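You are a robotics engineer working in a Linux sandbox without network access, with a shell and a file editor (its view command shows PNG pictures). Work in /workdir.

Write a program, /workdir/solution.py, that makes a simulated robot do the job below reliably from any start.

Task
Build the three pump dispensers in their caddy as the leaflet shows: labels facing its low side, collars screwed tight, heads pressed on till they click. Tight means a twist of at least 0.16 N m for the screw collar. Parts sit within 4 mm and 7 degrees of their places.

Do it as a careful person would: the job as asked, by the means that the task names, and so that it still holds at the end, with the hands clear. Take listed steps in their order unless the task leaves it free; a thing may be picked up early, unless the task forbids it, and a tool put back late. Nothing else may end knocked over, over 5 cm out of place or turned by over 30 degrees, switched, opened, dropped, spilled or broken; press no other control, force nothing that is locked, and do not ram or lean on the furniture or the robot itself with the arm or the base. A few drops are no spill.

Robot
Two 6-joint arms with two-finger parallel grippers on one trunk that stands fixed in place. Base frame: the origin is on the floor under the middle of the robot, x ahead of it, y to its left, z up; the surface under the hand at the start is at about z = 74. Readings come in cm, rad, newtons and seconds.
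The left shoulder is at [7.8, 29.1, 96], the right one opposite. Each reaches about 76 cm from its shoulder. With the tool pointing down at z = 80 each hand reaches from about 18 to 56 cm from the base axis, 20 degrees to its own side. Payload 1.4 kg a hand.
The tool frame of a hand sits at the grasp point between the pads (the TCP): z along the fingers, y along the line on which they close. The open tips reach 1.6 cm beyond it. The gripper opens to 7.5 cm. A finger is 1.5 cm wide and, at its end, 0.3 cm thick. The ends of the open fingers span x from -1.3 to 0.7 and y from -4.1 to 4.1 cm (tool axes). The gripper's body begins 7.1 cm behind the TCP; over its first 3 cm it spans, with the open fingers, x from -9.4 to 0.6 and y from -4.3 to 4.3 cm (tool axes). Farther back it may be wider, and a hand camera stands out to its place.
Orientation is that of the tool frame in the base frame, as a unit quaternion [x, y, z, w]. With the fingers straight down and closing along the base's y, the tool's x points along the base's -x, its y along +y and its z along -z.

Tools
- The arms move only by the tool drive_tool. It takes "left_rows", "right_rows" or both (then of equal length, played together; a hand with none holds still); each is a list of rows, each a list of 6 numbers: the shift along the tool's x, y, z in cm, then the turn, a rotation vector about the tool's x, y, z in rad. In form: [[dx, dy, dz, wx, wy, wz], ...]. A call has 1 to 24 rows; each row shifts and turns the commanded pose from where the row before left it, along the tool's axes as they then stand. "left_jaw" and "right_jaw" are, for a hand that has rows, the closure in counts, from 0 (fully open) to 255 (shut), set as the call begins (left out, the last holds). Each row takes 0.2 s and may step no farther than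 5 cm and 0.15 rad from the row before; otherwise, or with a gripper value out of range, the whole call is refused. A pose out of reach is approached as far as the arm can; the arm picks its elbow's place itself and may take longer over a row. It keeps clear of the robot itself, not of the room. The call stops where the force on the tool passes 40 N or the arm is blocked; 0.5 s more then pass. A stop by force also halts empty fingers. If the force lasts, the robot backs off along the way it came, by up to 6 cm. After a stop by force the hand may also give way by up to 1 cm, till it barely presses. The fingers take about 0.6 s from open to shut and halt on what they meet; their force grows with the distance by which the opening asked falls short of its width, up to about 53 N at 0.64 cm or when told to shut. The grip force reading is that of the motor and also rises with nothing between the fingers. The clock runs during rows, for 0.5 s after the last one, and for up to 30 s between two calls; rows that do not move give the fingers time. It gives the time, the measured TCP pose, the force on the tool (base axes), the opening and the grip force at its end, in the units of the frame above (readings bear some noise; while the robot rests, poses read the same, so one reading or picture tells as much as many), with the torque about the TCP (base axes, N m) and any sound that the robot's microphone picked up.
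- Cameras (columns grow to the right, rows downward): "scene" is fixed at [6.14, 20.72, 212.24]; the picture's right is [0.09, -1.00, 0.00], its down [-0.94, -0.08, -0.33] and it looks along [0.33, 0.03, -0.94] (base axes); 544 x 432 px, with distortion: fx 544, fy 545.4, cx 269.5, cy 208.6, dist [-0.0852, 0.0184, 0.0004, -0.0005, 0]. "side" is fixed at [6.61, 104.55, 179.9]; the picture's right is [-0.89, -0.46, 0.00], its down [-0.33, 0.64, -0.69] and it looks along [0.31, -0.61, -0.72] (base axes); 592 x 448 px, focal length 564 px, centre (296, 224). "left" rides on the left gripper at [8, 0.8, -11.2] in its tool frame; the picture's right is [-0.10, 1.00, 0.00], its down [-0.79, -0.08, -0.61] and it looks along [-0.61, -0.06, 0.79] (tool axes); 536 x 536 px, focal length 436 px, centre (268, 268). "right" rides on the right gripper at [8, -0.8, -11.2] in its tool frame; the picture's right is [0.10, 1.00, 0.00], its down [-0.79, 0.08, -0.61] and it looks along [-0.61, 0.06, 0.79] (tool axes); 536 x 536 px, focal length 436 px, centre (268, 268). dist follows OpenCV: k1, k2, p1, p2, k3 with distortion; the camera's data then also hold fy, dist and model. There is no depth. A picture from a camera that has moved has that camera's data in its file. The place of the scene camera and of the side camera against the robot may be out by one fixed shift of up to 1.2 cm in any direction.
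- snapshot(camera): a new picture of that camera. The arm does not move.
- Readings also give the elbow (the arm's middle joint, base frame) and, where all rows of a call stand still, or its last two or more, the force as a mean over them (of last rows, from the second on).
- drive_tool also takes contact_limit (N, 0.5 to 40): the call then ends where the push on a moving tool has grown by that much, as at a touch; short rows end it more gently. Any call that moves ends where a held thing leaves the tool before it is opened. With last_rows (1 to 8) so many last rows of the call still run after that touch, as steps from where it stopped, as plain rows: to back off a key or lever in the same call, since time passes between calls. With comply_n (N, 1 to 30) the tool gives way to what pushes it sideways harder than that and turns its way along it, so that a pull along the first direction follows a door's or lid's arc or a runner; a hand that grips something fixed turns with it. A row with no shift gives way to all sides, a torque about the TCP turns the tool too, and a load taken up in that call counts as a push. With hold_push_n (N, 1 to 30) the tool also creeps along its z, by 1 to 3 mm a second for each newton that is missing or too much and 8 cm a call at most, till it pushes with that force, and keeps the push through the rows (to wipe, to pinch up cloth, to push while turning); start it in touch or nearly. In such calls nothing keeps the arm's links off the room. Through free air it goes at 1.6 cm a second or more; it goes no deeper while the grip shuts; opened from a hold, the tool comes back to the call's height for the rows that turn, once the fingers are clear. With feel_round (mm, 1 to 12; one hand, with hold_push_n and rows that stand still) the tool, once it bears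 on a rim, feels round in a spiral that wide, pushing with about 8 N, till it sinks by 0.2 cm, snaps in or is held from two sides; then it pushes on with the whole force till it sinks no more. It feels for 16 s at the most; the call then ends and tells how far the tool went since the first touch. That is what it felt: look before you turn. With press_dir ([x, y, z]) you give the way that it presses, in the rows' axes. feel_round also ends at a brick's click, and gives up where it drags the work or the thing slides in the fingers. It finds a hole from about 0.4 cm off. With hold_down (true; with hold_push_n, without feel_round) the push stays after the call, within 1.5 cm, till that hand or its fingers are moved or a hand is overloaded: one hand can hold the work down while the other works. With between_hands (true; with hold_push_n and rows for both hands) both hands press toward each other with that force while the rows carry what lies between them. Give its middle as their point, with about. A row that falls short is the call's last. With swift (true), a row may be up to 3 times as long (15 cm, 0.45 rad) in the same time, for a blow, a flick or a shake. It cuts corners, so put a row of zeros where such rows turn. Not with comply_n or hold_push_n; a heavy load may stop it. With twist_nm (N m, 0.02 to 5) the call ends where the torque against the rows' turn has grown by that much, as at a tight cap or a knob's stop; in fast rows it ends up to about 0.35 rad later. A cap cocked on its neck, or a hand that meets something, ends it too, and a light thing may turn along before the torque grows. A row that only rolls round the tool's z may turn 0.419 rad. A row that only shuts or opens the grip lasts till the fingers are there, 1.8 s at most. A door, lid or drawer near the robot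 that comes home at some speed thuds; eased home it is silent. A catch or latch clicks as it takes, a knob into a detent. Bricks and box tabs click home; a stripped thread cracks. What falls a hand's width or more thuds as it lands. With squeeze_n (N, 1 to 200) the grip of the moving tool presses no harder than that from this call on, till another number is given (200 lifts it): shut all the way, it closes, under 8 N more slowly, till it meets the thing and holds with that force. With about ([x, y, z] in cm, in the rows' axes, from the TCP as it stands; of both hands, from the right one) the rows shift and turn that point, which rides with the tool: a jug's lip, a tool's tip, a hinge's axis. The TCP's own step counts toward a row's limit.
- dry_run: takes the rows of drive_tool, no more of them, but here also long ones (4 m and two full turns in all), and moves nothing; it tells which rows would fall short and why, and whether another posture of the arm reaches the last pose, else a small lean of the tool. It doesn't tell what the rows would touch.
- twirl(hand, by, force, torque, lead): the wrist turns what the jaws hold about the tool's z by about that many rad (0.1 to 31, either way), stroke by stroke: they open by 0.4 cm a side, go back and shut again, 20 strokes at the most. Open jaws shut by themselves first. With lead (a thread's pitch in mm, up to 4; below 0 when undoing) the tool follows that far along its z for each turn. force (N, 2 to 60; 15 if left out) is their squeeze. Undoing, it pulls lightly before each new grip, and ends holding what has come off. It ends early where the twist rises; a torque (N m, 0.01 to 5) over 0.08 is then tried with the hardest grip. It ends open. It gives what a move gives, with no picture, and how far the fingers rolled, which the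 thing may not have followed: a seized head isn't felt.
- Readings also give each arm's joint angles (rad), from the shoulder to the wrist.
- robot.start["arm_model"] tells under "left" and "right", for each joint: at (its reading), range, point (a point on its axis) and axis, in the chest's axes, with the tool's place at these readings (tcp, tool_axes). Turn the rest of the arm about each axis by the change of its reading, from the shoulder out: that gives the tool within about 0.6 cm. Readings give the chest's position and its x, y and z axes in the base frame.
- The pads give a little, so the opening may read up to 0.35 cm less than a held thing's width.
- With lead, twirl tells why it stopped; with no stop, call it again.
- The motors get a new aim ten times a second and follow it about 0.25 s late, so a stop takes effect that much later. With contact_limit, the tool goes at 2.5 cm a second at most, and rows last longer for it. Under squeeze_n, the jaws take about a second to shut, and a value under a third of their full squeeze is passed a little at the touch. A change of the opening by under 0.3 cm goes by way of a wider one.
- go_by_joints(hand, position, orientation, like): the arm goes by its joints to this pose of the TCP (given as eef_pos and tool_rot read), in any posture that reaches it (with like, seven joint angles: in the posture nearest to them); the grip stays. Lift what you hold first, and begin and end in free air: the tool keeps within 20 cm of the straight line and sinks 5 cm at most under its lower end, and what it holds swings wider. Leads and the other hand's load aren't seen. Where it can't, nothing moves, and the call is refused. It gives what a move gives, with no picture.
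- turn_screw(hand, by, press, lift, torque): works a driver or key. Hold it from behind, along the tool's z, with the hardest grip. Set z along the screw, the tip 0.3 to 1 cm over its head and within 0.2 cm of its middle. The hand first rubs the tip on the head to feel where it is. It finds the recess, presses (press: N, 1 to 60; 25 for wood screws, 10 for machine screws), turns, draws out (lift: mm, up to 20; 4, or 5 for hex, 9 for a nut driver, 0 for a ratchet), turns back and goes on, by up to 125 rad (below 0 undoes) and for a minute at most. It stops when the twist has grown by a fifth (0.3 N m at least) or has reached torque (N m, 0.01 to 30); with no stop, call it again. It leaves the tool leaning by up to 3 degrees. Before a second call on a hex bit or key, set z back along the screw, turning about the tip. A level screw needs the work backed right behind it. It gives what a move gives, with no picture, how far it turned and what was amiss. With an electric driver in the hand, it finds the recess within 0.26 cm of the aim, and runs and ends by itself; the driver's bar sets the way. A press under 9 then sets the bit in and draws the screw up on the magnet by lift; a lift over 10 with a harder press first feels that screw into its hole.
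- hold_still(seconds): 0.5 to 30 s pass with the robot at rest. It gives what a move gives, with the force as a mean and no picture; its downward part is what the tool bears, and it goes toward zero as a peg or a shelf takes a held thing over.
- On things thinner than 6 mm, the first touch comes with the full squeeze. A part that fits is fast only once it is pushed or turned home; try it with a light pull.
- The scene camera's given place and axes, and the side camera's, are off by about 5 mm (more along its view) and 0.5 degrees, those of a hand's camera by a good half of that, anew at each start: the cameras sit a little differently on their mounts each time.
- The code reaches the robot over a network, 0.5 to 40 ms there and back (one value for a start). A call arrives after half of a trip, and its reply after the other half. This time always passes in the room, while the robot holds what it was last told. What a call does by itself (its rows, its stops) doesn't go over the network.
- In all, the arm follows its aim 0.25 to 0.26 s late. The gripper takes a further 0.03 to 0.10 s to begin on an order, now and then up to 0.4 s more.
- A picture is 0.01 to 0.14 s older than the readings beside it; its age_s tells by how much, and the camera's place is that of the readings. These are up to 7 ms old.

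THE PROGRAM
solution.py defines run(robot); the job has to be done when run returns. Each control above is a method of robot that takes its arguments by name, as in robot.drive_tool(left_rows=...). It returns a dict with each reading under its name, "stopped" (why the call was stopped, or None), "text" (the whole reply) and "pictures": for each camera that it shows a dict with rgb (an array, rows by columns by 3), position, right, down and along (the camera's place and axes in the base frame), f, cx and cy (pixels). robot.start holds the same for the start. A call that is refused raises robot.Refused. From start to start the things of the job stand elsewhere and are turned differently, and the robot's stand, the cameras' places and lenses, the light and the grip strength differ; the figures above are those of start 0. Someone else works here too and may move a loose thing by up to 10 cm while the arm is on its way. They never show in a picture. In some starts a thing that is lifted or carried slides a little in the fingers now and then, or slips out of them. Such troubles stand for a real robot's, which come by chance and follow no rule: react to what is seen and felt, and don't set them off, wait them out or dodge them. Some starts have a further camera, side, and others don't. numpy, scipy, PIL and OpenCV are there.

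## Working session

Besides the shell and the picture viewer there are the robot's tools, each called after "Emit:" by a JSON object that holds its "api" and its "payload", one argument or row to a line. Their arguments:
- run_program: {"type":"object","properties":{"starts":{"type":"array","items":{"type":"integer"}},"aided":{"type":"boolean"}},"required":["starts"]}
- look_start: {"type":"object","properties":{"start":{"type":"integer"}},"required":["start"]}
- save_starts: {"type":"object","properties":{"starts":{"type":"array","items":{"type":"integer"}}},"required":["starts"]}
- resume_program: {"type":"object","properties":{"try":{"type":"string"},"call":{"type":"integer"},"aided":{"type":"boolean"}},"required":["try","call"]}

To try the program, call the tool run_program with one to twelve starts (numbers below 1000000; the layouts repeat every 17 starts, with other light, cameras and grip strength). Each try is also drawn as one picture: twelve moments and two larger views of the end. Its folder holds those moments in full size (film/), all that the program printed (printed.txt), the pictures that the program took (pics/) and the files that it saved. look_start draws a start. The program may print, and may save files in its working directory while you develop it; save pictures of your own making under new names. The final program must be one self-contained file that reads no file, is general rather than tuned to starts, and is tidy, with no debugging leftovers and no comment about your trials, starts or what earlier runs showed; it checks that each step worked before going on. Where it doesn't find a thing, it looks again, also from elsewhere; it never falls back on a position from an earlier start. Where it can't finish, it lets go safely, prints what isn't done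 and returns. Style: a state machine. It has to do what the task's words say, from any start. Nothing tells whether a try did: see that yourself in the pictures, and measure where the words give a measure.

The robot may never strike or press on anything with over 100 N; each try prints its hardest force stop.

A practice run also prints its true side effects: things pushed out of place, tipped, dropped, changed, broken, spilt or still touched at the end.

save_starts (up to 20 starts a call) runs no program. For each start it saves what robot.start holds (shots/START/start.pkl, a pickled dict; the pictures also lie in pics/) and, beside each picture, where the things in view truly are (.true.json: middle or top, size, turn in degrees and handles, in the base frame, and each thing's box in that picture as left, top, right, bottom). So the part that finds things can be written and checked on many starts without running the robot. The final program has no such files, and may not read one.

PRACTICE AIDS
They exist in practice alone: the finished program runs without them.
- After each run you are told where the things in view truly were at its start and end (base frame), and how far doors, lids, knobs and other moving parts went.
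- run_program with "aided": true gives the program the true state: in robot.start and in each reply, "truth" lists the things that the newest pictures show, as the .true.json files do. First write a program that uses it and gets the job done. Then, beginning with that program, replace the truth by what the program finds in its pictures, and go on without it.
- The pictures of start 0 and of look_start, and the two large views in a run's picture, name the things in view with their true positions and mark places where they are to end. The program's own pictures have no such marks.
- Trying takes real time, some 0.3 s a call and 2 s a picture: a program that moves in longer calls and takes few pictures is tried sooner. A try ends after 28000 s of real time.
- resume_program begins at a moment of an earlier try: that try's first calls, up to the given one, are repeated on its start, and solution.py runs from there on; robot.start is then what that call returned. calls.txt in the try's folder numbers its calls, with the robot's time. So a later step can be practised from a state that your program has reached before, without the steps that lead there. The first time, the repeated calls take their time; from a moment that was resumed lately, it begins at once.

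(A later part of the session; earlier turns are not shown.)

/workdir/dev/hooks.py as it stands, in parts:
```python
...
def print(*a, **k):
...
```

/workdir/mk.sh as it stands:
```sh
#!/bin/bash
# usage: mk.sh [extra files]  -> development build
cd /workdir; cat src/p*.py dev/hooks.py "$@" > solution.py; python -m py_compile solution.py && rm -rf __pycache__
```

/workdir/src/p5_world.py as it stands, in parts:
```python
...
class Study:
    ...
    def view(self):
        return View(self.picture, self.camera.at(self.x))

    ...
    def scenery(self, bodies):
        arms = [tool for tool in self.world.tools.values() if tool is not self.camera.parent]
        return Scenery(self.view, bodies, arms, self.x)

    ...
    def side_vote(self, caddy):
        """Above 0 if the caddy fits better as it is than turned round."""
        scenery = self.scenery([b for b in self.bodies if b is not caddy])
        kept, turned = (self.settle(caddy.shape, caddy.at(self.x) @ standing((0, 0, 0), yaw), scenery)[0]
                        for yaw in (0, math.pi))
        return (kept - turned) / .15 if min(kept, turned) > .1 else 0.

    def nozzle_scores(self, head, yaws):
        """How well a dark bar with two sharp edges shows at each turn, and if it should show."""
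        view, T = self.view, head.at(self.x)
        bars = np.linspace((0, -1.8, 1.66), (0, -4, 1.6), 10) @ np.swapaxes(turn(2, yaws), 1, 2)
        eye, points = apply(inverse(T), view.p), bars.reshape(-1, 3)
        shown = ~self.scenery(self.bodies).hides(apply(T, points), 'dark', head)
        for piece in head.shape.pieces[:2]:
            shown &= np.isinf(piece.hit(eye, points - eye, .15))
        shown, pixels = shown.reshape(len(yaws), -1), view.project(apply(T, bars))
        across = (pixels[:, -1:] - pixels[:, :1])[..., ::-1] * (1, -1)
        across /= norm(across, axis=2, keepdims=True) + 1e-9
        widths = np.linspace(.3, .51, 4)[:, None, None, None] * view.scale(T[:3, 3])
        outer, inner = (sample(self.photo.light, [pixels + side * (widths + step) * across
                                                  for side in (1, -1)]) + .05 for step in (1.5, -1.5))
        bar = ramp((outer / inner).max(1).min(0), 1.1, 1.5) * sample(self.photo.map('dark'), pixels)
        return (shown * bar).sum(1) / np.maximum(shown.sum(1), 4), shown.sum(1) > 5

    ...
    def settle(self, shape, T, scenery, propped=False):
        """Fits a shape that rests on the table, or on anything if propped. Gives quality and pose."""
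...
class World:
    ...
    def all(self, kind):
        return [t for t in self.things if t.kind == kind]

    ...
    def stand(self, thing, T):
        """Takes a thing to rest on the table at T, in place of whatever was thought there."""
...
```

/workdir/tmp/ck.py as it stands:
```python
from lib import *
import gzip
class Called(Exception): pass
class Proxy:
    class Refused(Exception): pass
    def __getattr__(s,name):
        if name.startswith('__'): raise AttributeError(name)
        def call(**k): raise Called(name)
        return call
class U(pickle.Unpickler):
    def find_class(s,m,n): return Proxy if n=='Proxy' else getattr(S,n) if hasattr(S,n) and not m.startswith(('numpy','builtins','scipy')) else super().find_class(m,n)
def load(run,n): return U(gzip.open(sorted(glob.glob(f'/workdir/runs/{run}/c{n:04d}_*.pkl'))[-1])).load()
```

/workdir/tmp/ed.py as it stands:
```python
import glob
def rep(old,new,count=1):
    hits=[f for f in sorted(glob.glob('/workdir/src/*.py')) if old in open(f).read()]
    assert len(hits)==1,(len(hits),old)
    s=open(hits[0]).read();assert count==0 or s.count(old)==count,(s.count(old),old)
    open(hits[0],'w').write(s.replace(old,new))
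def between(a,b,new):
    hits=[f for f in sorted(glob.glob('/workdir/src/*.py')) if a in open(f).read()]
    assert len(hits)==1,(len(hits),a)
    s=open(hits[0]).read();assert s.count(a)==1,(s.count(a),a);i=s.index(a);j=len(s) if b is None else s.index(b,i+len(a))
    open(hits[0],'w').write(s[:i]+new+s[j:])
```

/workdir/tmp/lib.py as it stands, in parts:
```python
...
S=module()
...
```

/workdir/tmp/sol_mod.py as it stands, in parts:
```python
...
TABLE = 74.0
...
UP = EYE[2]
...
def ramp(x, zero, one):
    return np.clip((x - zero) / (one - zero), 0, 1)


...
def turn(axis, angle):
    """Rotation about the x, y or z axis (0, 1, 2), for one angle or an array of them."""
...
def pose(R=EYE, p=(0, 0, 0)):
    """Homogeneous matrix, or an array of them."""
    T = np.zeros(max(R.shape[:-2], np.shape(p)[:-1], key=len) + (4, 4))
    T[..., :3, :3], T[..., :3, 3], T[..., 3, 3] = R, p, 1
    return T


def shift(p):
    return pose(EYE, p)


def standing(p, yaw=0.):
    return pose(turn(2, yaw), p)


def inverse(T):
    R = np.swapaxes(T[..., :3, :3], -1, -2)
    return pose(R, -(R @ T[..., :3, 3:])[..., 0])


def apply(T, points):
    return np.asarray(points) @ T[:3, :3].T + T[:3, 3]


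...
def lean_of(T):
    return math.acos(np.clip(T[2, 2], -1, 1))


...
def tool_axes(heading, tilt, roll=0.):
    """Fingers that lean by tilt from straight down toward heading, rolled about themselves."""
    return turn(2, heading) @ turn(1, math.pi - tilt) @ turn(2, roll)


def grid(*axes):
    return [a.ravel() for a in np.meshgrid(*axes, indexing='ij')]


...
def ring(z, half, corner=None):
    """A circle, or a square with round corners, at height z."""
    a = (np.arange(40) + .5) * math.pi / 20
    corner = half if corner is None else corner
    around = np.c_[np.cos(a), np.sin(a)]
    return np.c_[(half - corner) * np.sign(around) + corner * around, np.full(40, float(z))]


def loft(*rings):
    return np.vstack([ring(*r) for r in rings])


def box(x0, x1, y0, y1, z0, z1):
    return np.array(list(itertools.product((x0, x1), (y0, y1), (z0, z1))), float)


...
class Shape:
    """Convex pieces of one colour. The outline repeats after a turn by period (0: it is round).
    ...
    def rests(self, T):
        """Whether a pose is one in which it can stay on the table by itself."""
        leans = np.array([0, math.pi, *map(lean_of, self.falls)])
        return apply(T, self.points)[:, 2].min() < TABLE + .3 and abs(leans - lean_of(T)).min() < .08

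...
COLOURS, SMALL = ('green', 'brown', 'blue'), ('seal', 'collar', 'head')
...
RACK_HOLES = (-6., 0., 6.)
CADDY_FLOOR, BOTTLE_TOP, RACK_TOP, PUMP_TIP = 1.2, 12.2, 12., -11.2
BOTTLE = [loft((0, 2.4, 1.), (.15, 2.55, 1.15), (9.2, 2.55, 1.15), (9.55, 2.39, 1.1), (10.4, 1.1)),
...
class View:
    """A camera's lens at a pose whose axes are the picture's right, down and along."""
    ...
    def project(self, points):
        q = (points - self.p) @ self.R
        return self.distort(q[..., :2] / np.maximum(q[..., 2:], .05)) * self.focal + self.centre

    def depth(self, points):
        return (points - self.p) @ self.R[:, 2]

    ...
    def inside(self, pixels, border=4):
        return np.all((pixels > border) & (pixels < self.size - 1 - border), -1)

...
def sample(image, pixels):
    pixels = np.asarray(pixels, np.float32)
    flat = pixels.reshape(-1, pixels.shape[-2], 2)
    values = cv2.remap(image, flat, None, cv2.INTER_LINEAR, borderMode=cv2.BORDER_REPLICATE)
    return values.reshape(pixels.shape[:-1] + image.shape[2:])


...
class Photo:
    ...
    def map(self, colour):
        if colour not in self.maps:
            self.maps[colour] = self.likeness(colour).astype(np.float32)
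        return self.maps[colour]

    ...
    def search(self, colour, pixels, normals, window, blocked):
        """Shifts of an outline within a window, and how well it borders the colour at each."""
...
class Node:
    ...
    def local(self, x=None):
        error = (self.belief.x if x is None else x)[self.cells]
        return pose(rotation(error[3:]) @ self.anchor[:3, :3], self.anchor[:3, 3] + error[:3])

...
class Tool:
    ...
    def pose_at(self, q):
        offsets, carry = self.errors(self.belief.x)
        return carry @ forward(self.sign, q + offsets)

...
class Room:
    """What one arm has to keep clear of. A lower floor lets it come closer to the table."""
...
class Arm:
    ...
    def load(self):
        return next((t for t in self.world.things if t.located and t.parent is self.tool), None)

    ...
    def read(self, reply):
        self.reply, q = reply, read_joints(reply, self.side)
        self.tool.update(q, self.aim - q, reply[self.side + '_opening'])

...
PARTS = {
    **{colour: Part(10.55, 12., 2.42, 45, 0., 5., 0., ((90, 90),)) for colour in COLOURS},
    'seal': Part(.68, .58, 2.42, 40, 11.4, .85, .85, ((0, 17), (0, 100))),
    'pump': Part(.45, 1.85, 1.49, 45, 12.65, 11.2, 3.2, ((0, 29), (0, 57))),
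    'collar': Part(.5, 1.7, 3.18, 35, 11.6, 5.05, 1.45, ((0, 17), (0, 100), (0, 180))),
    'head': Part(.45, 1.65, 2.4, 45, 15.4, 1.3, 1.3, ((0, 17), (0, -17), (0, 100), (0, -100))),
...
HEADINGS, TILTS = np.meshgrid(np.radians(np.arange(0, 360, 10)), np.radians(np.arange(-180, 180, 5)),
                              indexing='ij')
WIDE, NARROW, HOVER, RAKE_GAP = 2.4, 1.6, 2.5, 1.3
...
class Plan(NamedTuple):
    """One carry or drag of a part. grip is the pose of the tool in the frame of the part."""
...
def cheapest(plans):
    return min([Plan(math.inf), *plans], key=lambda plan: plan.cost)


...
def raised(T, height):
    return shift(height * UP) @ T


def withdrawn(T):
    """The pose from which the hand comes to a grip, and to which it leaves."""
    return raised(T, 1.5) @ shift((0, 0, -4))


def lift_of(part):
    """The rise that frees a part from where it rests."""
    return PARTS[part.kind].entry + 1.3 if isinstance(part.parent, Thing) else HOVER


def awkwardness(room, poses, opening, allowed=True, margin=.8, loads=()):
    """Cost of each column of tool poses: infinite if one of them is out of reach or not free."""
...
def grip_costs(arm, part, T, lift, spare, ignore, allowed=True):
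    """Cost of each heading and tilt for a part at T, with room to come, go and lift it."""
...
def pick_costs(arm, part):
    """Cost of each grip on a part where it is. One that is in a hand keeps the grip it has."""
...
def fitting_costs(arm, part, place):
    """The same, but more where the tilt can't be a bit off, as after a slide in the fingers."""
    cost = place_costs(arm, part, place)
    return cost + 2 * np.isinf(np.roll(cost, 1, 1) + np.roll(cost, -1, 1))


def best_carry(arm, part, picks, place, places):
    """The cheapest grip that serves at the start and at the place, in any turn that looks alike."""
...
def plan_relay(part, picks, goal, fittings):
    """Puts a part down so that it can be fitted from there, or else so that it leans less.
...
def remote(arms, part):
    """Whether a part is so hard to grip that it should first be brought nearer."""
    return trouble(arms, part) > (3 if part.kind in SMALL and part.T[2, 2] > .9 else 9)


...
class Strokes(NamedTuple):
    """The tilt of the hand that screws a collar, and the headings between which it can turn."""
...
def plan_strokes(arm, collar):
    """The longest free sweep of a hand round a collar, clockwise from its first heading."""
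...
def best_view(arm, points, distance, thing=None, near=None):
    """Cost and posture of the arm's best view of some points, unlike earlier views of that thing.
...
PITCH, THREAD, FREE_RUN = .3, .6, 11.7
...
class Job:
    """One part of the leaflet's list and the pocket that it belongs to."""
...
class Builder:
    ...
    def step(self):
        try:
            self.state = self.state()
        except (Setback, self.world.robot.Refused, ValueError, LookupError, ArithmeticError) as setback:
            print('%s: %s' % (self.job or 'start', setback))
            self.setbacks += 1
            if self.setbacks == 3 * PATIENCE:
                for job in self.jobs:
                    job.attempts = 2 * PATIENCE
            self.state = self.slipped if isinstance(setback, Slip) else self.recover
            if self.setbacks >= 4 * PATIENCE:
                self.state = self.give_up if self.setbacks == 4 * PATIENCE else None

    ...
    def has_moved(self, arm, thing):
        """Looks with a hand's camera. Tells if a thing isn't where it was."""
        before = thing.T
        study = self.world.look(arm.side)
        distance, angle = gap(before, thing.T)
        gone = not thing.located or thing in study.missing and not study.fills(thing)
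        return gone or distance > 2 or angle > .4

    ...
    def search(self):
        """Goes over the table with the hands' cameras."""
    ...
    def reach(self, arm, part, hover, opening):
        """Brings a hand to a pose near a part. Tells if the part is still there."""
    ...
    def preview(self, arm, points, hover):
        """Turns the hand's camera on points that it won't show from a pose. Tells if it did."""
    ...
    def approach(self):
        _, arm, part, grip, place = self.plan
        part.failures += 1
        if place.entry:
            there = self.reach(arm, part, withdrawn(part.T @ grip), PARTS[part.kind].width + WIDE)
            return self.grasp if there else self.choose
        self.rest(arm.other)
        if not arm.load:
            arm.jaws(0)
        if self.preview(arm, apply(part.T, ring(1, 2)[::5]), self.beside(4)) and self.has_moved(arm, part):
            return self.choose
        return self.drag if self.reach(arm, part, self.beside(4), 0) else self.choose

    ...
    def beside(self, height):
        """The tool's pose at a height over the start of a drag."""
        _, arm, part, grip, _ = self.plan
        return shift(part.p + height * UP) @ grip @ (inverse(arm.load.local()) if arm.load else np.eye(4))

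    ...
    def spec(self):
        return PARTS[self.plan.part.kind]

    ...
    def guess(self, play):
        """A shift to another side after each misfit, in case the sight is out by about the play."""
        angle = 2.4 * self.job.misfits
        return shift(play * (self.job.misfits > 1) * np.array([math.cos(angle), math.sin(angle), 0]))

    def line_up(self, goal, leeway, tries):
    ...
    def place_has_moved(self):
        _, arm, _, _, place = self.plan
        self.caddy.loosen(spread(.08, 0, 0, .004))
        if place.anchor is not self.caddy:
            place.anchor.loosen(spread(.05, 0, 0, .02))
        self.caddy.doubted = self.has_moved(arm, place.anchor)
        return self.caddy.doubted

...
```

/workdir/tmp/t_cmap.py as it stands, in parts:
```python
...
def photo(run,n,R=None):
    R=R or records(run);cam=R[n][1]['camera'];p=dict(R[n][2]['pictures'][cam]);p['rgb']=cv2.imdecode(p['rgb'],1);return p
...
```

```bash
cd /workdir && cp -r src src_v26 && cat src/p*.py > /tmp/all.py && python - <<'E'
import ast,re,collections
s=open('/tmp/all.py').read();t=ast.parse(s)
words=collections.Counter(re.findall(r'[A-Za-z_]\w*',s))
for n in ast.walk(t):
    if isinstance(n,(ast.FunctionDef,ast.ClassDef)) and words[n.name]<2: print('unused def',n.name)
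    if isinstance(n,ast.FunctionDef):
        st={x.id for x in ast.walk(n) if isinstance(x,ast.Name) and isinstance(x.ctx,ast.Store)}|{a.arg for a in n.args.args}
        ld={x.id for x in ast.walk(n) if isinstance(x,ast.Name) and isinstance(x.ctx,ast.Load)}
        u=st-ld-{'_','self'}
        if u: print('unused local',n.name,u)
for n in t.body:
    if isinstance(n,ast.Assign):
        for x in ast.walk(n):
            if isinstance(x,ast.Name) and isinstance(x.ctx,ast.Store) and words[x.id]<2: print('unused const',x.id)
    if isinstance(n,(ast.Import,ast.ImportFrom)):
        for a in n.names:
            if words[(a.asname or a.name).split('.')[0]]<2: print('unused import',a.name)
at=collections.Counter((x.attr,type(x.ctx).__name__) for x in ast.walk(t) if isinstance(x,ast.Attribute))
print('stored only',[a for (a,c) in at if c=='Store' and (a,'Load') not in at])
L=s.split('\n');print(len(L),collections.Counter(min(len(l),106) for l in L if len(l)>100))
E
sed -n 1,60p src/p1_geometry.py; sed -n 135,460p src/p7_plans.py
```

```text
unused def __str__
unused local grasp {'place'}
unused const BOTTLE_TOP
stored only []
2968 Counter({101: 13, 102: 8, 105: 6, 103: 5, 106: 4, 104: 3})
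"""Builds three pump dispensers in their caddy.

One filter keeps the poses of the parts, the cameras and the errors of both arms, and every
picture refines it by fitting the known outlines of the parts. A state machine fetches the parts
in the leaflet's order, lines each one up by sight, seats it by feel and checks the result.

Lengths are in cm, angles in rad, forces in N and torques in N m.
"""
import contextlib
import itertools
import math
from typing import NamedTuple

import cv2
import numpy as np
from scipy.spatial import ConvexHull
from scipy.spatial.transform import Rotation

# ---------------------------------------------------------------------------------- geometry

TABLE = 74.0
EYE = np.eye(3)
UP = EYE[2]
norm = np.linalg.norm


class Setback(Exception):
    """A step did not work as planned."""


class Slip(Setback):
    """A part has left the hand that held it."""


class OutOfReach(Setback):
    """The arm can't take a pose."""


def ramp(x, zero, one):
    return np.clip((x - zero) / (one - zero), 0, 1)


def wrap(angle, period=2 * math.pi):
    return (angle + period / 2) % period - period / 2


def cross_matrix(v):
    return np.array([[0, -v[2], v[1]], [v[2], 0, -v[0]], [-v[1], v[0], 0]])


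def rotation(vector):
    return cv2.Rodrigues(np.array(vector, float))[0]


def rotvec(R):
    return Rotation.from_matrix(R).as_rotvec()


def turn(axis, angle):
    """Rotation about the x, y or z axis (0, 1, 2), for one angle or an array of them."""
    costs = np.array([picks + np.roll(places, -k, 0) for k in turns])
    k, *grip = np.unravel_index(costs.argmin(), costs.shape)
    return Plan(costs.min(), arm, part, grips(part.kind, HEADINGS[tuple(grip)], TILTS[tuple(grip)]),
                place._replace(local=place.local @ standing((0, 0, 0), HEADINGS[turns[k], 0])))


def carry_to(part, picks, place):
    """The cheapest way for either arm to take a part to a place."""
    return cheapest(best_carry(arm, part, costs, place,
                               place_costs(arm, part, place, np.isfinite(costs).any(0)))
                    for arm, costs in picks.items() if np.isfinite(costs).any())


def on_table(world, points, border):
    """Which points lie within a border round the span of all places where something has stood."""
    known = np.array(world.footprints + [(35, -10), (45, 40)] * (border > 10))
    return np.all((points[:, :2] > known.min(0) - border) & (points[:, :2] < known.max(0) + border), 1)


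def table_spots(world, step, border):
    x, y = grid(np.arange(-20, 90, step), np.arange(-100, 110, step))
    spots = np.c_[x, y, 0 * x + TABLE]
    reach = np.min([norm(spots - base_of(sign), axis=1) for sign in SIDES.values()], 0)
    return spots[on_table(world, spots, border) & (reach < 88)]


def room_round(world, points, ignore):
    """Distance from points to the nearest thing."""
    return distance_to([t for t in [*world.things, world.trunk] if t.located and t is not ignore],
                       points)


def rack_places(world):
    """The free holes of the rack."""
    rack, pumps = world.one('rack'), [pump for pump in world.all('pump') if pump.located]
    holes = [Place(rack, shift((x, 0, RACK_TOP)), PARTS['pump'].entry) for x in RACK_HOLES]
    return [hole for hole in holes if rack.located
            and not any(pump.parent is rack and gap(pump.T, hole.T)[0] < 3 for pump in pumps)]


def attitudes(part):
    """The ways in which one turn of the hand can put a part on the table, leaning no further."""
    falls = [EYE] * (part.kind != 'pump') + part.shape.falls
    falls += [attitude(*lean) for lean in PARTS[part.kind].leans]
    if isinstance(part.parent, Tool):
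        tilt = math.pi - lean_of(part.local())
        return [fall for fall in falls if part.kind == 'pump' or abs(lean_of(fall) - tilt) < 1.6]
    if part.kind == 'pump':
        return part.shape.falls
    return [fall for fall in falls if -.15 < lean_of(part.T) - lean_of(fall) < 1.8]


def relay_places(world, part, toward):
    """Poses on free spots of the table, or in the rack, where a part can wait for a better grip."""
    spots, shape = table_spots(world, 2., 0), part.shape
    free = room_round(world, spots + 1.5 * UP, part) - shape.radius
    reach = np.array([norm((spots - base_of(sign))[:, :2], axis=1) for sign in SIDES.values()])
    detour = norm(spots - part.p, axis=1) + norm(spots - toward, axis=1)
    merit = np.minimum(free, 9) - abs(reach - 38).min(0) / 4 - detour / 25 - 1e3 * (free < 2.5)
    chosen = []
    for shared in (0, 1) * 3:
        k = (merit - shared * reach.max(0) / 2).argmax()
        chosen += [spots[k]] * bool(merit[k] > -500)
        merit = merit - 1e3 * (norm(spots - spots[k], axis=1) < 9)
    places = [Place(None, shape.resting(spot, yaw, fall), .5)
              for fall in attitudes(part) for spot in chosen
              for yaw in np.arange(0, 6.2 if shape.period or lean_of(fall) else .1, math.pi / 6)]
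    return places + (rack_places(world) if part.kind == 'pump' else [])


def plan_relay(part, picks, goal, fittings):
    """Puts a part down so that it can be fitted from there, or else so that it leans less.

    A head that can only be taken by its skirt may go on its stem askew, to be turned there.
    """
    plan, arm = Plan(math.inf), next(iter(picks))
    places = relay_places(arm.world, part, goal.T[:3, 3])
    if part.kind == 'head' and all(np.isinf(costs[:, abs(TILTS[0]) < .8]).all()
                                   for costs in picks.values()):
        places += [goal._replace(local=goal.local @ standing((0, 0, 0), yaw))
                   for yaw in np.linspace(-1.75, 1.75, 8)]
    for place in places:
        carry = carry_to(part, picks, place)
        if carry.cost + 3 < plan.cost:
            onward = cheapest(
                best_carry(arm, part, grip_costs(arm, part, place.T, place.entry + 2, WIDE, [part],
                                                 np.isfinite(costs).any(0)), goal, costs)
                for arm, costs in fittings.items() if np.isfinite(costs).any()).cost
            if place.T[2, 2] > part.T[2, 2] + .3 or isinstance(part.parent, Tool):
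                onward = min(onward, 25)
            elif part.T[2, 2] < .9:
                onward = min(onward, arm.random.uniform(40, 50))
            plan = cheapest([plan, carry._replace(cost=carry.cost + onward + 3)])
    return plan


@contextlib.contextmanager
def filled(caddy):
    """Lets the caddy take up the room that it will need when the dispensers are built."""
    empty, caddy.shape = caddy.shape, FULL_CADDY
    try:
        yield
    finally:
        caddy.shape = empty


def plan_aside(arms, part):
    """Takes a part to a spot where it's easy to get at, even when the caddy is full."""
    world, picks = arms[0].world, {arm: pick_costs(arm, part) for arm in arms}
    with filled(world.one('caddy')):
        return cheapest(carry_to(part, picks, place)
                        for place in relay_places(world, part, world.one('caddy').p))


def trouble(arms, part, move=0 * UP):
    """Cost of the tenth best grip on a part, or on the part after a move."""
    return np.sort([grip_costs(arm, part, shift(move) @ part.T, HOVER, WIDE, [part])
                    for arm in arms], axis=None)[9]


def remote(arms, part):
    """Whether a part is so hard to grip that it should first be brought nearer."""
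    return trouble(arms, part) > (3 if part.kind in SMALL and part.T[2, 2] > .9 else 9)


def handle(part):
    """The point of a part's axis where it is best pushed, and its radius there."""
    if part.kind in COLOURS:
        return apply(part.T, UP * (2 if part.T[2, 2] > .9 else 5)), 3.1
    if part.kind == 'pump':
        return part.p, 1.2
    return apply(part.T, part.shape.middle * (1, 0, 1)), PARTS[part.kind].width / 2


def drag_moves(arms, part):
    """Free straight ways that bring a part nearer to where it's easy to grip, and what is left."""
    world, ways = arms[0].world, turn(2, np.arange(0, 6.2, .2))[..., 0]
    moves = np.vstack([length * ways for length in (4, 7, 10, 14, 18, 23)])
    shares, (start, _) = np.linspace(0, 1.1, 12)[:, None], handle(part)
    rooms = np.array([room_round(world, start + shares * move, part) for move in moves])
    free = rooms.min(1) > np.minimum(min(part.shape.radius + .5, 4), rooms[:, 0] - .3)
    moves = moves[free & on_table(world, start + moves, 10)]
    costs = np.array([3 * trouble(arms, part, move) for move in moves])
    costs = costs + 25 * ~on_table(world, start + moves, 6)
    now, *left = [np.min(costs + norm(moves - move, axis=1), initial=np.inf)
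                  for move in (0 * UP, *moves)]
    return [(move, cost) for move, cost in zip(moves, left) if cost < now - 2]


def flank_starts(part):
    """Poses in which the flank of the shut fingers lies on a part's top edge.

    Gives them with the ways in which they pull, their leeway to pull askew, and their costs. The
    fingers reach over the part and bear on its far edge, so that it can't tip.
    """
    top, radius = handle(part)
    top[2] = apply(part.T, part.shape.points)[:, 2].max()
    R = tool_axes(*grid(np.arange(0, 6.28, .09), np.arange(.14, 1.3, .05), np.arange(-2.2, 2.3, .1)))
    lower = np.c_[np.ones(len(R)), -np.sign(R[:, 2, 1]), np.ones(len(R))]
    normals = (R @ (lower * (0, .985, .17))[..., None])[..., 0]
    ways, down = normals * (1, 1, 0) / norm(normals[:, :2], axis=1)[:, None], -normals[:, 2]
    edge = top - ways * radius
    costs = 2 * (ways * R[..., 0]).sum(1) ** 2 + 2 * ramp(down, .5, .1)
    return (pose(R, edge - (R @ (lower * FLANK)[..., None])[..., 0]), ways,
            .07 + .25 * ramp(down, .6, .85) * (part.kind != 'seal'),
            np.where((down > .1) & (down < .97), costs, np.inf))


def rake_starts(part):
    """The same for a pump whose tube stands beside a part, to push it where fingers can't."""
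    headings, sides, leans, spins = grid(np.arange(0, 6.2, .2), np.arange(0, 6.2, .79),
                                         np.arange(.05, 1.3, .2), np.arange(0, 6.2, .3))
    R = turn(2, sides) @ turn(1, leans) @ turn(2, spins + .04 * sides - sides)
    ways, (middle, radius) = turn(2, headings)[..., 0], handle(part)
    tips = middle - ways * (radius + RAKE_GAP) - max(1, .6 * radius) * R[..., 2]
    tips[:, 2] = middle[2] - .25 * (middle[2] - TABLE)
    gaps = [piece.distance(apply(inverse(part.T), tips + way)) - .06 * along
            for piece in part.shape.pieces for along in (0, 1, 2, 4, 7)
            for way in (along * R[..., 2], along * R[..., 2] + .8 * UP)]
    return (pose(R, tips - PUMP_TIP * R[..., 2]), ways, .01,
            np.where(np.min(gaps, 0) > .8, 2 * leans ** 2, np.inf))


def plan_drag(arm, part, moves, pump=None):
    """Draws a part along the table with the fingers, or with a pump that lies so in the hand.

    The plan's grip is the pose of the hand, or of the pump, against the part's position.
    """
    probes, ways, leeway, costs = flank_starts(part) if pump is None else rake_starts(part)
    starts, floor, hand = probes, TABLE - .65, dict(opening=0)
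    if pump is not None:
        starts, floor = probes @ inverse(pump), TABLE
        hand = dict(opening=PARTS['pump'].width, margin=1., loads=[(SHAPES['pump'], pump)])
    room, plans = Room(arm, [part], False, floor), []
    useful = np.any([1 - ways @ move / norm(move) < leeway for move, _ in moves], 0)
    costs = costs + awkwardness(Room(arm, (), False) if part.kind in COLOURS else room,
                                [starts, raised(starts, 2), raised(starts, 4)],
                                allowed=useful & np.isfinite(costs), **hand)
    costs += part.failures * arm.random.uniform(0, 1, len(costs))
    for move, left in moves:
        askew = (1 - ways @ move / norm(move)) / leeway
        total = np.where(askew < 1, costs + 2 * askew, np.inf)
        rows = np.argsort(total)[:min(150, np.isfinite(total).sum())]
        if len(rows):
            poses = [shift(share * move) @ starts[rows] for share in (1, .75, .5, .25)]
            total = total[rows] + awkwardness(room, [*poses, raised(poses[0], 4)], **hand)
            plans.append(Plan(total.min() + left / 2 + norm(move) / 8, arm, part,
                              shift(-part.p) @ probes[rows[total.argmin()]],
                              Place(None, shift(move) @ part.T, 0.)))
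    return cheapest(plans)


def plan_borrow(arm, part, moves):
    """Takes a pump out of the rack with the grip that serves best for raking a part."""
    rack, plans = arm.world.one('rack'), []
    holes = {pump: Place(rack, pump.local(), PARTS['pump'].entry) for pump in arm.world.all('pump')
             if pump.located and pump.parent is rack}
    picks = {pump: pick_costs(arm, pump) + fitting_costs(arm, pump, hole).min(0) / 2
             for pump, hole in holes.items()}
    for column in np.flatnonzero(abs(TILTS[0] - .7) < .6)[::2] if picks else ():
        pump = min(picks, key=lambda pump: picks[pump][:, column].min())
        row = picks[pump][:, column].argmin()
        if np.isfinite(picks[pump][row, column]):
            grip = grips('pump', HEADINGS[row, column], TILTS[row, column])
            cost = picks[pump][row, column] + plan_drag(arm, part, moves, inverse(grip)).cost
            plans.append(Plan(cost, arm, pump, grip, holes[pump]))
    return cheapest(plans)


def plan_fetch(arms, part):
    """Brings a part that is hard to grip to an easier spot, by the surest means at hand."""
    holder = next((arm for arm in arms if arm.load), None)
    plan = Plan(math.inf) if holder else plan_aside(arms, part)
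    moves = drag_moves(arms, part) if plan.cost > 4 and remote(arms, part) else []
    if not moves:
        return plan
    if holder:
        return plan_drag(holder, part, moves, holder.load.local())
    if part.kind not in COLOURS:
        plan = cheapest([plan, *(plan_drag(arm, part, moves) for arm in arms)])
    if plan.cost < 5:
        return plan
    return cheapest([plan, *(plan_borrow(arm, part, moves) for arm in arms)])


class Strokes(NamedTuple):
    """The tilt of the hand that screws a collar, and the headings between which it can turn."""
    cost: float
    arm: Arm
    tilt: float
    first: float
    last: float


def plan_strokes(arm, collar):
    """The longest free sweep of a hand round a collar, clockwise from its first heading."""
    T = standing(collar.p) @ grips('collar', HEADINGS, TILTS)
    costs = awkwardness(Room(arm, [collar], False), [T, raised(T, -.6)], PARTS['collar'].width + NARROW,
                        abs(TILTS) < 1.3)
    leaves = np.isfinite(awkwardness(Room(arm, [collar], False), [withdrawn(T)],
                                     PARTS['collar'].width + NARROW, np.isfinite(costs)))
    best, total, step = Strokes(math.inf, arm, 0., 0., 0.), np.where(leaves, costs, np.inf), HEADINGS[1, 0]
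    for count in range(1, 16):
        total = total + np.roll(np.where(leaves, costs, np.inf), count, 0)
        here = total / (count + 1) + 3 * (TILTS - .2) ** 2 + 4 / (count * step)
        k = np.unravel_index(here.argmin(), here.shape)
        if here[k] < best.cost:
            best = Strokes(here[k], arm, TILTS[k], HEADINGS[k], HEADINGS[k] - count * step)
    return best


def viewpoints(arm, room, target, distance, near):
    """Free postures from which the arm's camera shows a point, past its load, with their costs."""
    tool, camera = arm.tool, arm.world.cameras[arm.side].local()
    outward = math.atan2(*(target - base_of(tool.sign))[1::-1])
    turns, tilts, ranges, asides = grid(np.arange(-1.8, 1.9, .3), np.arange(-.7, 1.2, .2),
                                        distance * np.array([1, 1.25, 1.6, 2.1]),
                                        (-.25, .25) if arm.load else (0,))
    R = tool_axes(outward + turns, tilts)
    rays = np.c_[asides, 0 * asides - .24, np.sqrt(.94 - asides ** 2)]
    rays = (R @ camera[:3, :3] @ rays[..., None])[..., 0]
    eyes = target - ranges[:, None] * rays
    q = tool.joints_for(pose(R, eyes - R @ camera[:3, 3]))
    cost = (ranges / distance + 2 * ramp(rays[:, 2], -.75, -.2)
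            + norm((q - tool.q if near is None else 4 * (q - near)) * LEVERS, axis=1) / 150)
    free = room.clearance(q, arm.balls()) > min(3 + 2 * tool.doubt(), FAR - .1)
    free &= (rays[:, 2] < -.15) & within_limits(q, .12)
    return q[free], rays[free], cost[free]


def best_view(arm, points, distance, thing=None, near=None):
    """Cost and posture of the arm's best view of some points, unlike earlier views of that thing.

    The other arm is taken to make way, unless it holds the thing: that is best seen across the
    fingers, to show how it has swung between them.
    """
    world, best, target = arm.world, (np.inf, None), points.mean(0)
    holder = [arm.other.tool] if thing and thing is arm.other.load else []
    bodies = [body for body in world.bodies(world.cameras[arm.side])
              if body.root() in holder or not isinstance(body.root(), Tool)]
    postures, rays, costs = viewpoints(arm, Room(arm, (), bool(holder)), target, distance, near)
    costs = costs + 2 * bool(arm.load)
    for eye in thing.viewpoints if thing else ():
        costs = costs + 2 * ramp(rays @ (target - eye) / norm(target - eye), .8, 1)
    if holder:
        costs = costs + 5 * ramp(abs(rays @ holder[0].T[:3, 1]), .7, .1)
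    if thing and thing.ambiguous:
        costs = costs + ramp(rays[:, 2], -.85, -.97)
        costs = costs + 2 * ramp(abs(rays @ thing.T[:3, 2]), .7, .3) * (thing.kind == 'collar')
    for k in np.argsort(costs)[:60]:
        if costs[k] > best[0]:
            break
        view = arm.view_from(postures[k])
        scenery = Scenery(view, bodies, holder, world.belief.x)
        best = min(best, (costs[k] + 5 * scenery.hides(points, None, thing).mean(), postures[k]),
                   key=lambda offer: offer[0])
    return best
```

```bash
cd /workdir && awk 'length>100{print FILENAME":"FNR": "$0}' src/p*.py | sed 's/^src\///; s/_[a-z]*\.py//'
```

```text
p2:85:         return apply(T, self.points)[:, 2].min() < TABLE + .3 and abs(leans - lean_of(T)).min() < .08
p2:111:     'seal': Shape('orange', [loft((0, .91), (.8, .91)), loft((.8, 1.22), (1.2, 1.22), (1.26, 1.15))],
p2:128:                            box(-10, -8.8, -1.98, 1.98, 0, 10.85), box(8.8, 10, -1.98, 1.98, 0, 10.85),
p2:134: FULL_CADDY = Shape('wood', [box(-11.7, 11.7, -3.53, 3.53, 0, 11), box(-9.6, 9.6, -4.3, 1.6, 11, 19)])
p3:141:             return ramp(light, .4, .6) * ramp(np.hypot(red, yellow), .04, .02) * (1 - self.map('paper'))
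p3:175:         best = (np.maximum(drop, 0) * contrast * (1 - .4 * (steps[at] / (reach + 1)) ** 2)).argmax(1)
p3:196:         return step * shifts, (fit * usable).sum(1) / np.maximum(usable.sum(1), .7 * usable.shape[1])
p5:136:         """View, Jacobian, points in the base frame and slopes of a sighting at the present state."""
p5:150:         shifts, scores = self.photo.search(thing.shape.colour, view.project(points), sighting.normals,
p5:151:                                            window, 0 * blocked if thing.kind == 'finger' else blocked)
p5:173:             across = (sighting.normals @ np.linalg.eigh(sighting.normals.T @ sighting.normals)[1]) ** 2
p5:283:         return (self.settle(part.shape, T, scenery, not part.shape.rests(T))[0] - quality) / .15, rival
p5:296:         kept, turned = (self.settle(caddy.shape, caddy.at(self.x) @ standing((0, 0, 0), yaw), scenery)[0]
p5:313:                                                   for side in (1, -1)]) + .05 for step in (1.5, -1.5))
p5:341:         """Fits a shape that rests on the table, or on anything if propped. Gives quality and pose."""
p5:606:             vote = {'caddy': study.side_vote, 'collar': study.end_vote}.get(thing.kind, study.label_vote)
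p6:187:         picture, camera = self.world.robot.start['pictures'][self.side], self.world.cameras[self.side]
p6:316:             path += [a + share * (b - a) for share in (shares + np.sin(shares * math.pi / 2) ** 2) / 2]
p7:24: HEADINGS, TILTS = np.meshgrid(np.radians(np.arange(0, 360, 10)), np.radians(np.arange(-180, 180, 5)),
p7:134:     turns = [0] if part.kind == 'head' else [0, count // 2] if part.kind in COLOURS else range(count)
p7:151:     return np.all((points[:, :2] > known.min(0) - border) & (points[:, :2] < known.max(0) + border), 1)
p7:292:     R = tool_axes(*grid(np.arange(0, 6.28, .09), np.arange(.14, 1.3, .05), np.arange(-2.2, 2.3, .1)))
p7:392:     costs = awkwardness(Room(arm, [collar], False), [T, raised(T, -.6)], PARTS['collar'].width + NARROW,
p7:396:     best, total, step = Strokes(math.inf, arm, 0., 0., 0.), np.where(leaves, costs, np.inf), HEADINGS[1, 0]
p8:35:         self.jobs = [Job(kind or colour, pocket) for kind in (None, 'seal', 'pump', 'collar', 'head')
p8:44:         except (Setback, self.world.robot.Refused, ValueError, LookupError, ArithmeticError) as setback:
p8:148:             seen &= study.view.inside(study.view.project(spots), 30) & (study.view.depth(spots) < 60)
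p8:227:             plan = cheapest([plan, *(plan_relay(part, picks[part], goal, fittings) for part in parts)])
p8:236:             parts += [t for t in loose if t.kind in SMALL and (not t.located or remote(self.arms, t))]
p8:307:         if self.preview(arm, apply(part.T, ring(1, 2)[::5]), self.beside(4)) and self.has_moved(arm, part):
p8:328:         return shift(part.p + height * UP) @ grip @ (inverse(arm.load.local()) if arm.load else np.eye(4))
p8:388:         return shift(play * (self.job.misfits > 1) * np.array([math.cos(angle), math.sin(angle), 0]))
p8:437:         if place.anchor is not self.caddy and self.preview(arm, marks, hover) and self.place_has_moved():
p8:463:         _, posture = best_view(arm.other, apply(part.T, ring(part.shape.bottom, 1.2)[::5]), 22, part)
p8:586:         if not self.reach(strokes.arm, collar, withdrawn(collar.T @ grip), self.job.spec.width + NARROW):
p8:617:         if room < .03 or not brisk and job.turned < FREE_RUN + .1 and room < min(1.4, first - last - .3):
p8:661:         costs = np.array([sum(grip_costs(arm, head, head.T @ standing((0, 0, 0), yaw), 1, NARROW, [head])
p8:687:         self.plan = Plan(0, arm, bottle, None, place._replace(local=place.local @ standing((0, 0, 0), turned)))
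p8:696:         """A part that slips out over its place, or where it was taken, has most likely dropped in."""
```

```bash
cd /workdir/tmp && python - <<'E'
from ed import *
rep("""        return apply(T, self.points)[:, 2].min() < TABLE + .3 and abs(leans - lean_of(T)).min() < .08
""","""        lowest = apply(T, self.points)[:, 2].min()
        return lowest < TABLE + .3 and abs(leans - lean_of(T)).min() < .08
""")
rep("""    'seal': Shape('orange', [loft((0, .91), (.8, .91)), loft((.8, 1.22), (1.2, 1.22), (1.26, 1.15))],
""","""    'seal': Shape('orange', [loft((0, .91), (.8, .91)),
                             loft((.8, 1.22), (1.2, 1.22), (1.26, 1.15))],
""")
rep("""                           box(-10, -8.8, -1.98, 1.98, 0, 10.85), box(8.8, 10, -1.98, 1.98, 0, 10.85),
""","""                           box(-10, -8.8, -1.98, 1.98, 0, 10.85),
                           box(8.8, 10, -1.98, 1.98, 0, 10.85),
""")
rep("""box(-11.7, 11.7, -3.53, 3.53, 0, 11), box(-9.6, 9.6, -4.3, 1.6, 11, 19)])""","""box(-11.7, 11.7, -3.53, 3.53, 0, 11),
                            box(-9.6, 9.6, -4.3, 1.6, 11, 19)])""")
rep("CADDY_FLOOR, BOTTLE_TOP, RACK_TOP, PUMP_TIP = 1.2, 12.2, 12., -11.2","CADDY_FLOOR, RACK_TOP, PUMP_TIP = 1.2, 12., -11.2")
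rep("""            return ramp(light, .4, .6) * ramp(np.hypot(red, yellow), .04, .02) * (1 - self.map('paper'))
""","""            return (ramp(light, .4, .6) * ramp(np.hypot(red, yellow), .04, .02)
                    * (1 - self.map('paper')))
""")
rep("""        best = (np.maximum(drop, 0) * contrast * (1 - .4 * (steps[at] / (reach + 1)) ** 2)).argmax(1)
""","""        nearness = 1 - .4 * (steps[at] / (reach + 1)) ** 2
        best = (np.maximum(drop, 0) * contrast * nearness).argmax(1)
""")
rep("""        return step * shifts, (fit * usable).sum(1) / np.maximum(usable.sum(1), .7 * usable.shape[1])
""","""        count = np.maximum(usable.sum(1), .7 * usable.shape[1])
        return step * shifts, (fit * usable).sum(1) / count
""")
rep('"""View, Jacobian, points in the base frame and slopes of a sighting at the present state."""','"""View, Jacobian, points in the base frame and slopes of a sighting as things stand."""')
rep("""        shifts, scores = self.photo.search(thing.shape.colour, view.project(points), sighting.normals,
                                           window, 0 * blocked if thing.kind == 'finger' else blocked)
""","""        blocked = 0 * blocked if thing.kind == 'finger' else blocked
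        shifts, scores = self.photo.search(thing.shape.colour, view.project(points),
                                           sighting.normals, window, blocked)
""")
rep("""            across = (sighting.normals @ np.linalg.eigh(sighting.normals.T @ sighting.normals)[1]) ** 2
""","""            _, ways = np.linalg.eigh(sighting.normals.T @ sighting.normals)
            across = (sighting.normals @ ways) ** 2
""")
rep("""        return (self.settle(part.shape, T, scenery, not part.shape.rests(T))[0] - quality) / .15, rival
""","""        own, _ = self.settle(part.shape, T, scenery, not part.shape.rests(T))
        return (own - quality) / .15, rival
""")
rep("""        scenery = self.scenery([b for b in self.bodies if b is not caddy])
        kept, turned = (self.settle(caddy.shape, caddy.at(self.x) @ standing((0, 0, 0), yaw), scenery)[0]
                        for yaw in (0, math.pi))
""","""        T, scenery = caddy.at(self.x), self.scenery([b for b in self.bodies if b is not caddy])
        kept, turned = (self.settle(caddy.shape, T @ spun(yaw), scenery)[0] for yaw in (0, math.pi))
""")
rep("""        outer, inner = (sample(self.photo.light, [pixels + side * (widths + step) * across
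                                                  for side in (1, -1)]) + .05 for step in (1.5, -1.5))
""","""        outer, inner = (sample(self.photo.light, [pixels + side * (widths + step) * across
                                                  for side in (1, -1)]) + .05
                        for step in (1.5, -1.5))
""")
rep('"""Fits a shape that rests on the table, or on anything if propped. Gives quality and pose."""','"""Quality and pose of the fit of a shape on the table, or on anything if propped."""')
rep("""            vote = {'caddy': study.side_vote, 'collar': study.end_vote}.get(thing.kind, study.label_vote)
            thing.votes += vote(thing)
""","""            tests = {'caddy': study.side_vote, 'collar': study.end_vote}
            thing.votes += tests.get(thing.kind, study.label_vote)(thing)
""")
rep("""        picture, camera = self.world.robot.start['pictures'][self.side], self.world.cameras[self.side]
        return View(picture, self.tool.pose_at(q) @ camera.local())
""","""        picture = self.world.robot.start['pictures'][self.side]
        return View(picture, self.tool.pose_at(q) @ self.world.cameras[self.side].local())
""")
rep("""            path += [a + share * (b - a) for share in (shares + np.sin(shares * math.pi / 2) ** 2) / 2]
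""","""            eased = (shares + np.sin(shares * math.pi / 2) ** 2) / 2
            path += [a + share * (b - a) for share in eased]
""")
rep("""HEADINGS, TILTS = np.meshgrid(np.radians(np.arange(0, 360, 10)), np.radians(np.arange(-180, 180, 5)),
                              indexing='ij')
""","""HEADINGS, TILTS = np.radians(np.mgrid[0:360:10, -180:180:5])
""")
rep("""    turns = [0] if part.kind == 'head' else [0, count // 2] if part.kind in COLOURS else range(count)
""","""    turns = range(0, count, count if part.kind == 'head' else
                  count // 2 if part.kind in COLOURS else 1)
""")
rep("""    return np.all((points[:, :2] > known.min(0) - border) & (points[:, :2] < known.max(0) + border), 1)
""","""    low, high = known.min(0) - border, known.max(0) + border
    return np.all((points[:, :2] > low) & (points[:, :2] < high), 1)
""")
rep("""    R = tool_axes(*grid(np.arange(0, 6.28, .09), np.arange(.14, 1.3, .05), np.arange(-2.2, 2.3, .1)))
""","""    R = tool_axes(*grid(np.arange(0, 6.28, .09), np.arange(.14, 1.3, .05),
                        np.arange(-2.2, 2.3, .1)))
""")
between("""    costs = awkwardness(Room(arm, [collar], False), [T, raised(T, -.6)]""","""        here = total / (count + 1)""","""    room, opening = Room(arm, [collar], False), PARTS['collar'].width + NARROW
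    costs = awkwardness(room, [T, raised(T, -.6)], opening, abs(TILTS) < 1.3)
    costs[np.isinf(awkwardness(room, [withdrawn(T)], opening, np.isfinite(costs)))] = np.inf
    best, total, step = Strokes(math.inf, arm, 0., 0., 0.), costs, HEADINGS[1, 0]
    for count in range(1, 16):
        total = total + np.roll(costs, count, 0)
""")
rep("""        self.jobs = [Job(kind or colour, pocket) for kind in (None, 'seal', 'pump', 'collar', 'head')
""","""        self.jobs = [Job(kind or colour, pocket)
                     for kind in (None, 'seal', 'pump', 'collar', 'head')
""")
rep("""        try:
            self.state = self.state()
        except (Setback, self.world.robot.Refused, ValueError, LookupError, ArithmeticError) as setback:
""","""        setbacks = Setback, self.world.robot.Refused, ValueError, LookupError, ArithmeticError
        try:
            self.state = self.state()
        except setbacks as setback:
""")
rep("""            seen &= study.view.inside(study.view.project(spots), 30) & (study.view.depth(spots) < 60)
""","""            seen &= study.view.inside(study.view.project(spots), 30)
            seen &= study.view.depth(spots) < 60
""")
rep("""            plan = cheapest([plan, *(plan_relay(part, picks[part], goal, fittings) for part in parts)])
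""","""            relays = [plan_relay(part, picks[part], goal, fittings) for part in parts]
            plan = cheapest([plan, *relays])
""")
rep("""            parts += [t for t in loose if t.kind in SMALL and (not t.located or remote(self.arms, t))]
""","""            parts += [t for t in loose
                      if t.kind in SMALL and (not t.located or remote(self.arms, t))]
""")
rep("""        if self.preview(arm, apply(part.T, ring(1, 2)[::5]), self.beside(4)) and self.has_moved(arm, part):
""","""        marks = apply(part.T, ring(1, 2)[::5])
        if self.preview(arm, marks, self.beside(4)) and self.has_moved(arm, part):
""")
rep("""        return shift(part.p + height * UP) @ grip @ (inverse(arm.load.local()) if arm.load else np.eye(4))
""","""        probe = shift(part.p + height * UP) @ grip
        return probe @ inverse(arm.load.local()) if arm.load else probe
""")
rep("""        angle = 2.4 * self.job.misfits
        return shift(play * (self.job.misfits > 1) * np.array([math.cos(angle), math.sin(angle), 0]))
""","""        way = turn(2, 2.4 * self.job.misfits)[:, 0]
        return shift(play * (self.job.misfits > 1) * way)
""")
rep("""        if place.anchor is not self.caddy and self.preview(arm, marks, hover) and self.place_has_moved():
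            return self.choose
""","""        previewed = place.anchor is not self.caddy and self.preview(arm, marks, hover)
        if previewed and self.place_has_moved():
            return self.choose
""")
rep("""        _, posture = best_view(arm.other, apply(part.T, ring(part.shape.bottom, 1.2)[::5]), 22, part)
""","""        marks = apply(part.T, ring(part.shape.bottom, 1.2)[::5])
        _, posture = best_view(arm.other, marks, 22, part)
""")
rep("""        if not self.reach(strokes.arm, collar, withdrawn(collar.T @ grip), self.job.spec.width + NARROW):
""","""        opening = self.job.spec.width + NARROW
        if not self.reach(strokes.arm, collar, withdrawn(collar.T @ grip), opening):
""")
rep("""        if room < .03 or not brisk and job.turned < FREE_RUN + .1 and room < min(1.4, first - last - .3):
""","""        last_stroke_begins = not brisk and job.turned < FREE_RUN + .1
        if room < .03 or last_stroke_begins and room < min(1.4, first - last - .3):
""")
rep("""        costs = np.array([sum(grip_costs(arm, head, head.T @ standing((0, 0, 0), yaw), 1, NARROW, [head])
""","""        costs = np.array([sum(grip_costs(arm, head, head.T @ spun(yaw), 1, NARROW, [head])
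""")
rep("""        self.plan = Plan(0, arm, bottle, None, place._replace(local=place.local @ standing((0, 0, 0), turned)))
""","""        self.plan = Plan(0, arm, bottle, None, place._replace(local=place.local @ spun(turned)))
""")
rep('"""A part that slips out over its place, or where it was taken, has most likely dropped in."""','"""A part that slips out over its place, or where it was taken, has likely dropped in."""')
rep("""        _, arm, part, grip, place = self.plan
        tool, lift = arm.tool, lift_of(part)""","""        _, arm, part, grip, _ = self.plan
        tool, lift = arm.tool, lift_of(part)""")
E
cd ..; grep -n "def standing" -B1 -A5 src/p1*.py; grep -n "standing((0, 0, 0)" src/*.py | cut -c1-150
```

```text
79-
80:def standing(p, yaw=0.):
81-    return pose(turn(2, yaw), p)
82-
83-
84-def inverse(T):
85-    R = np.swapaxes(T[..., :3, :3], -1, -2)
src/p4_belief.py:143:        self.anchor = self.anchor @ standing((0, 0, 0), angle)
src/p5_world.py:249:            T = bottle.at(self.x) @ standing((0, 0, 0), face * math.pi / 2)
src/p5_world.py:545:            T = T @ standing((0, 0, 0), math.pi)
src/p7_plans.py:138:                place._replace(local=place.local @ standing((0, 0, 0), HEADINGS[turns[k], 0])))
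src/p7_plans.py:215:        places += [goal._replace(local=goal.local @ standing((0, 0, 0), yaw))
src/p8_task.py:175:        return error @ standing((0, 0, 0), wrap(yaw_of(error), period) - yaw_of(error))
```

```bash
cd /workdir/tmp && python - <<'E'
from ed import *
import glob
rep("""def inverse(T):
""","""def spun(yaw):
    return standing((0, 0, 0), yaw)


def inverse(T):
""")
for f in glob.glob('/workdir/src/p[4578]*.py'):
    s=open(f).read();open(f,'w').write(s.replace('standing((0, 0, 0), ','spun('))
E
cd ..; awk 'length>100{print FILENAME":"FNR": "$0}' src/p*.py; grep -n "spun(" src/*.py | wc -l; cd tmp; export OMP_NUM_THREADS=1 OPENBLAS_NUM_THREADS=1; python t_cock.py | head -5; cat > t_same.py <<'E'
from ck import *
import importlib.util,types
src=''.join(open(f).read() for f in sorted(glob.glob('/workdir/src_v26/p*.py')))
O=types.ModuleType('O');exec(src,O.__dict__)
print(abs(O.HEADINGS-S.HEADINGS).max(),abs(O.TILTS-S.TILTS).max())
f=sorted(glob.glob('/workdir/runs/025_start46/c*_take_collar.pkl'))[0];b=U(gzip.open(f)).load()
for arm in b.arms: print(S.plan_strokes(arm,b.job.part)[::2],O.plan_strokes(arm,b.job.part)[::2])
for f in sorted(glob.glob('/workdir/runs/025_start46/c*_approach.pkl'))[::4]:
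    b=U(gzip.open(f)).load();_,arm,part,_,pl=b.plan
    p=S.pick_costs(arm,part);c=S.fitting_costs(arm,part,pl)
    print(part.kind,S.best_carry(arm,part,p,pl,c).cost,O.best_carry(arm,part,p,pl,c).cost)
E
python t_same.py; cd ..; ./mk.sh
```

```text
10
025_start42 245 3 5
   247 left q 0.95 f 0.94 sh 0.76 mid [ 0.06 -0.04  1.23] lean 24 False [([54.2, 41.0, 87.8], 31)]
   249 left q 1.00 f 1.00 sh 1.47 mid [0.08 0.08 1.17] lean 26 False [([54.2, 41.0, 87.8], 31)]
   pick left 0.16 438 slant 0.02 tilt 55.0
   pick right inf 0 slant -0.40 tilt -180.0
0.0 0.0
(np.float64(2.0745933355552313), np.float64(0.4363323129985824), np.float64(-1.3962634015954638)) (np.float64(2.0745933355552313), np.float64(0.4363323129985824), np.float64(-1.3962634015954638))
(np.float64(4.865813780890893), np.float64(0.8726646259971648), np.float64(0.17453292519943298)) (np.float64(4.865813780890893), np.float64(0.8726646259971648), np.float64(0.17453292519943298))
seal 0.6056119394191186 0.6056119394191186
seal 0.663830118069157 0.663830118069157
pump 2.2627352972002415 2.2627352972002415
collar 1.1045931180807207 1.1045931180807207
```

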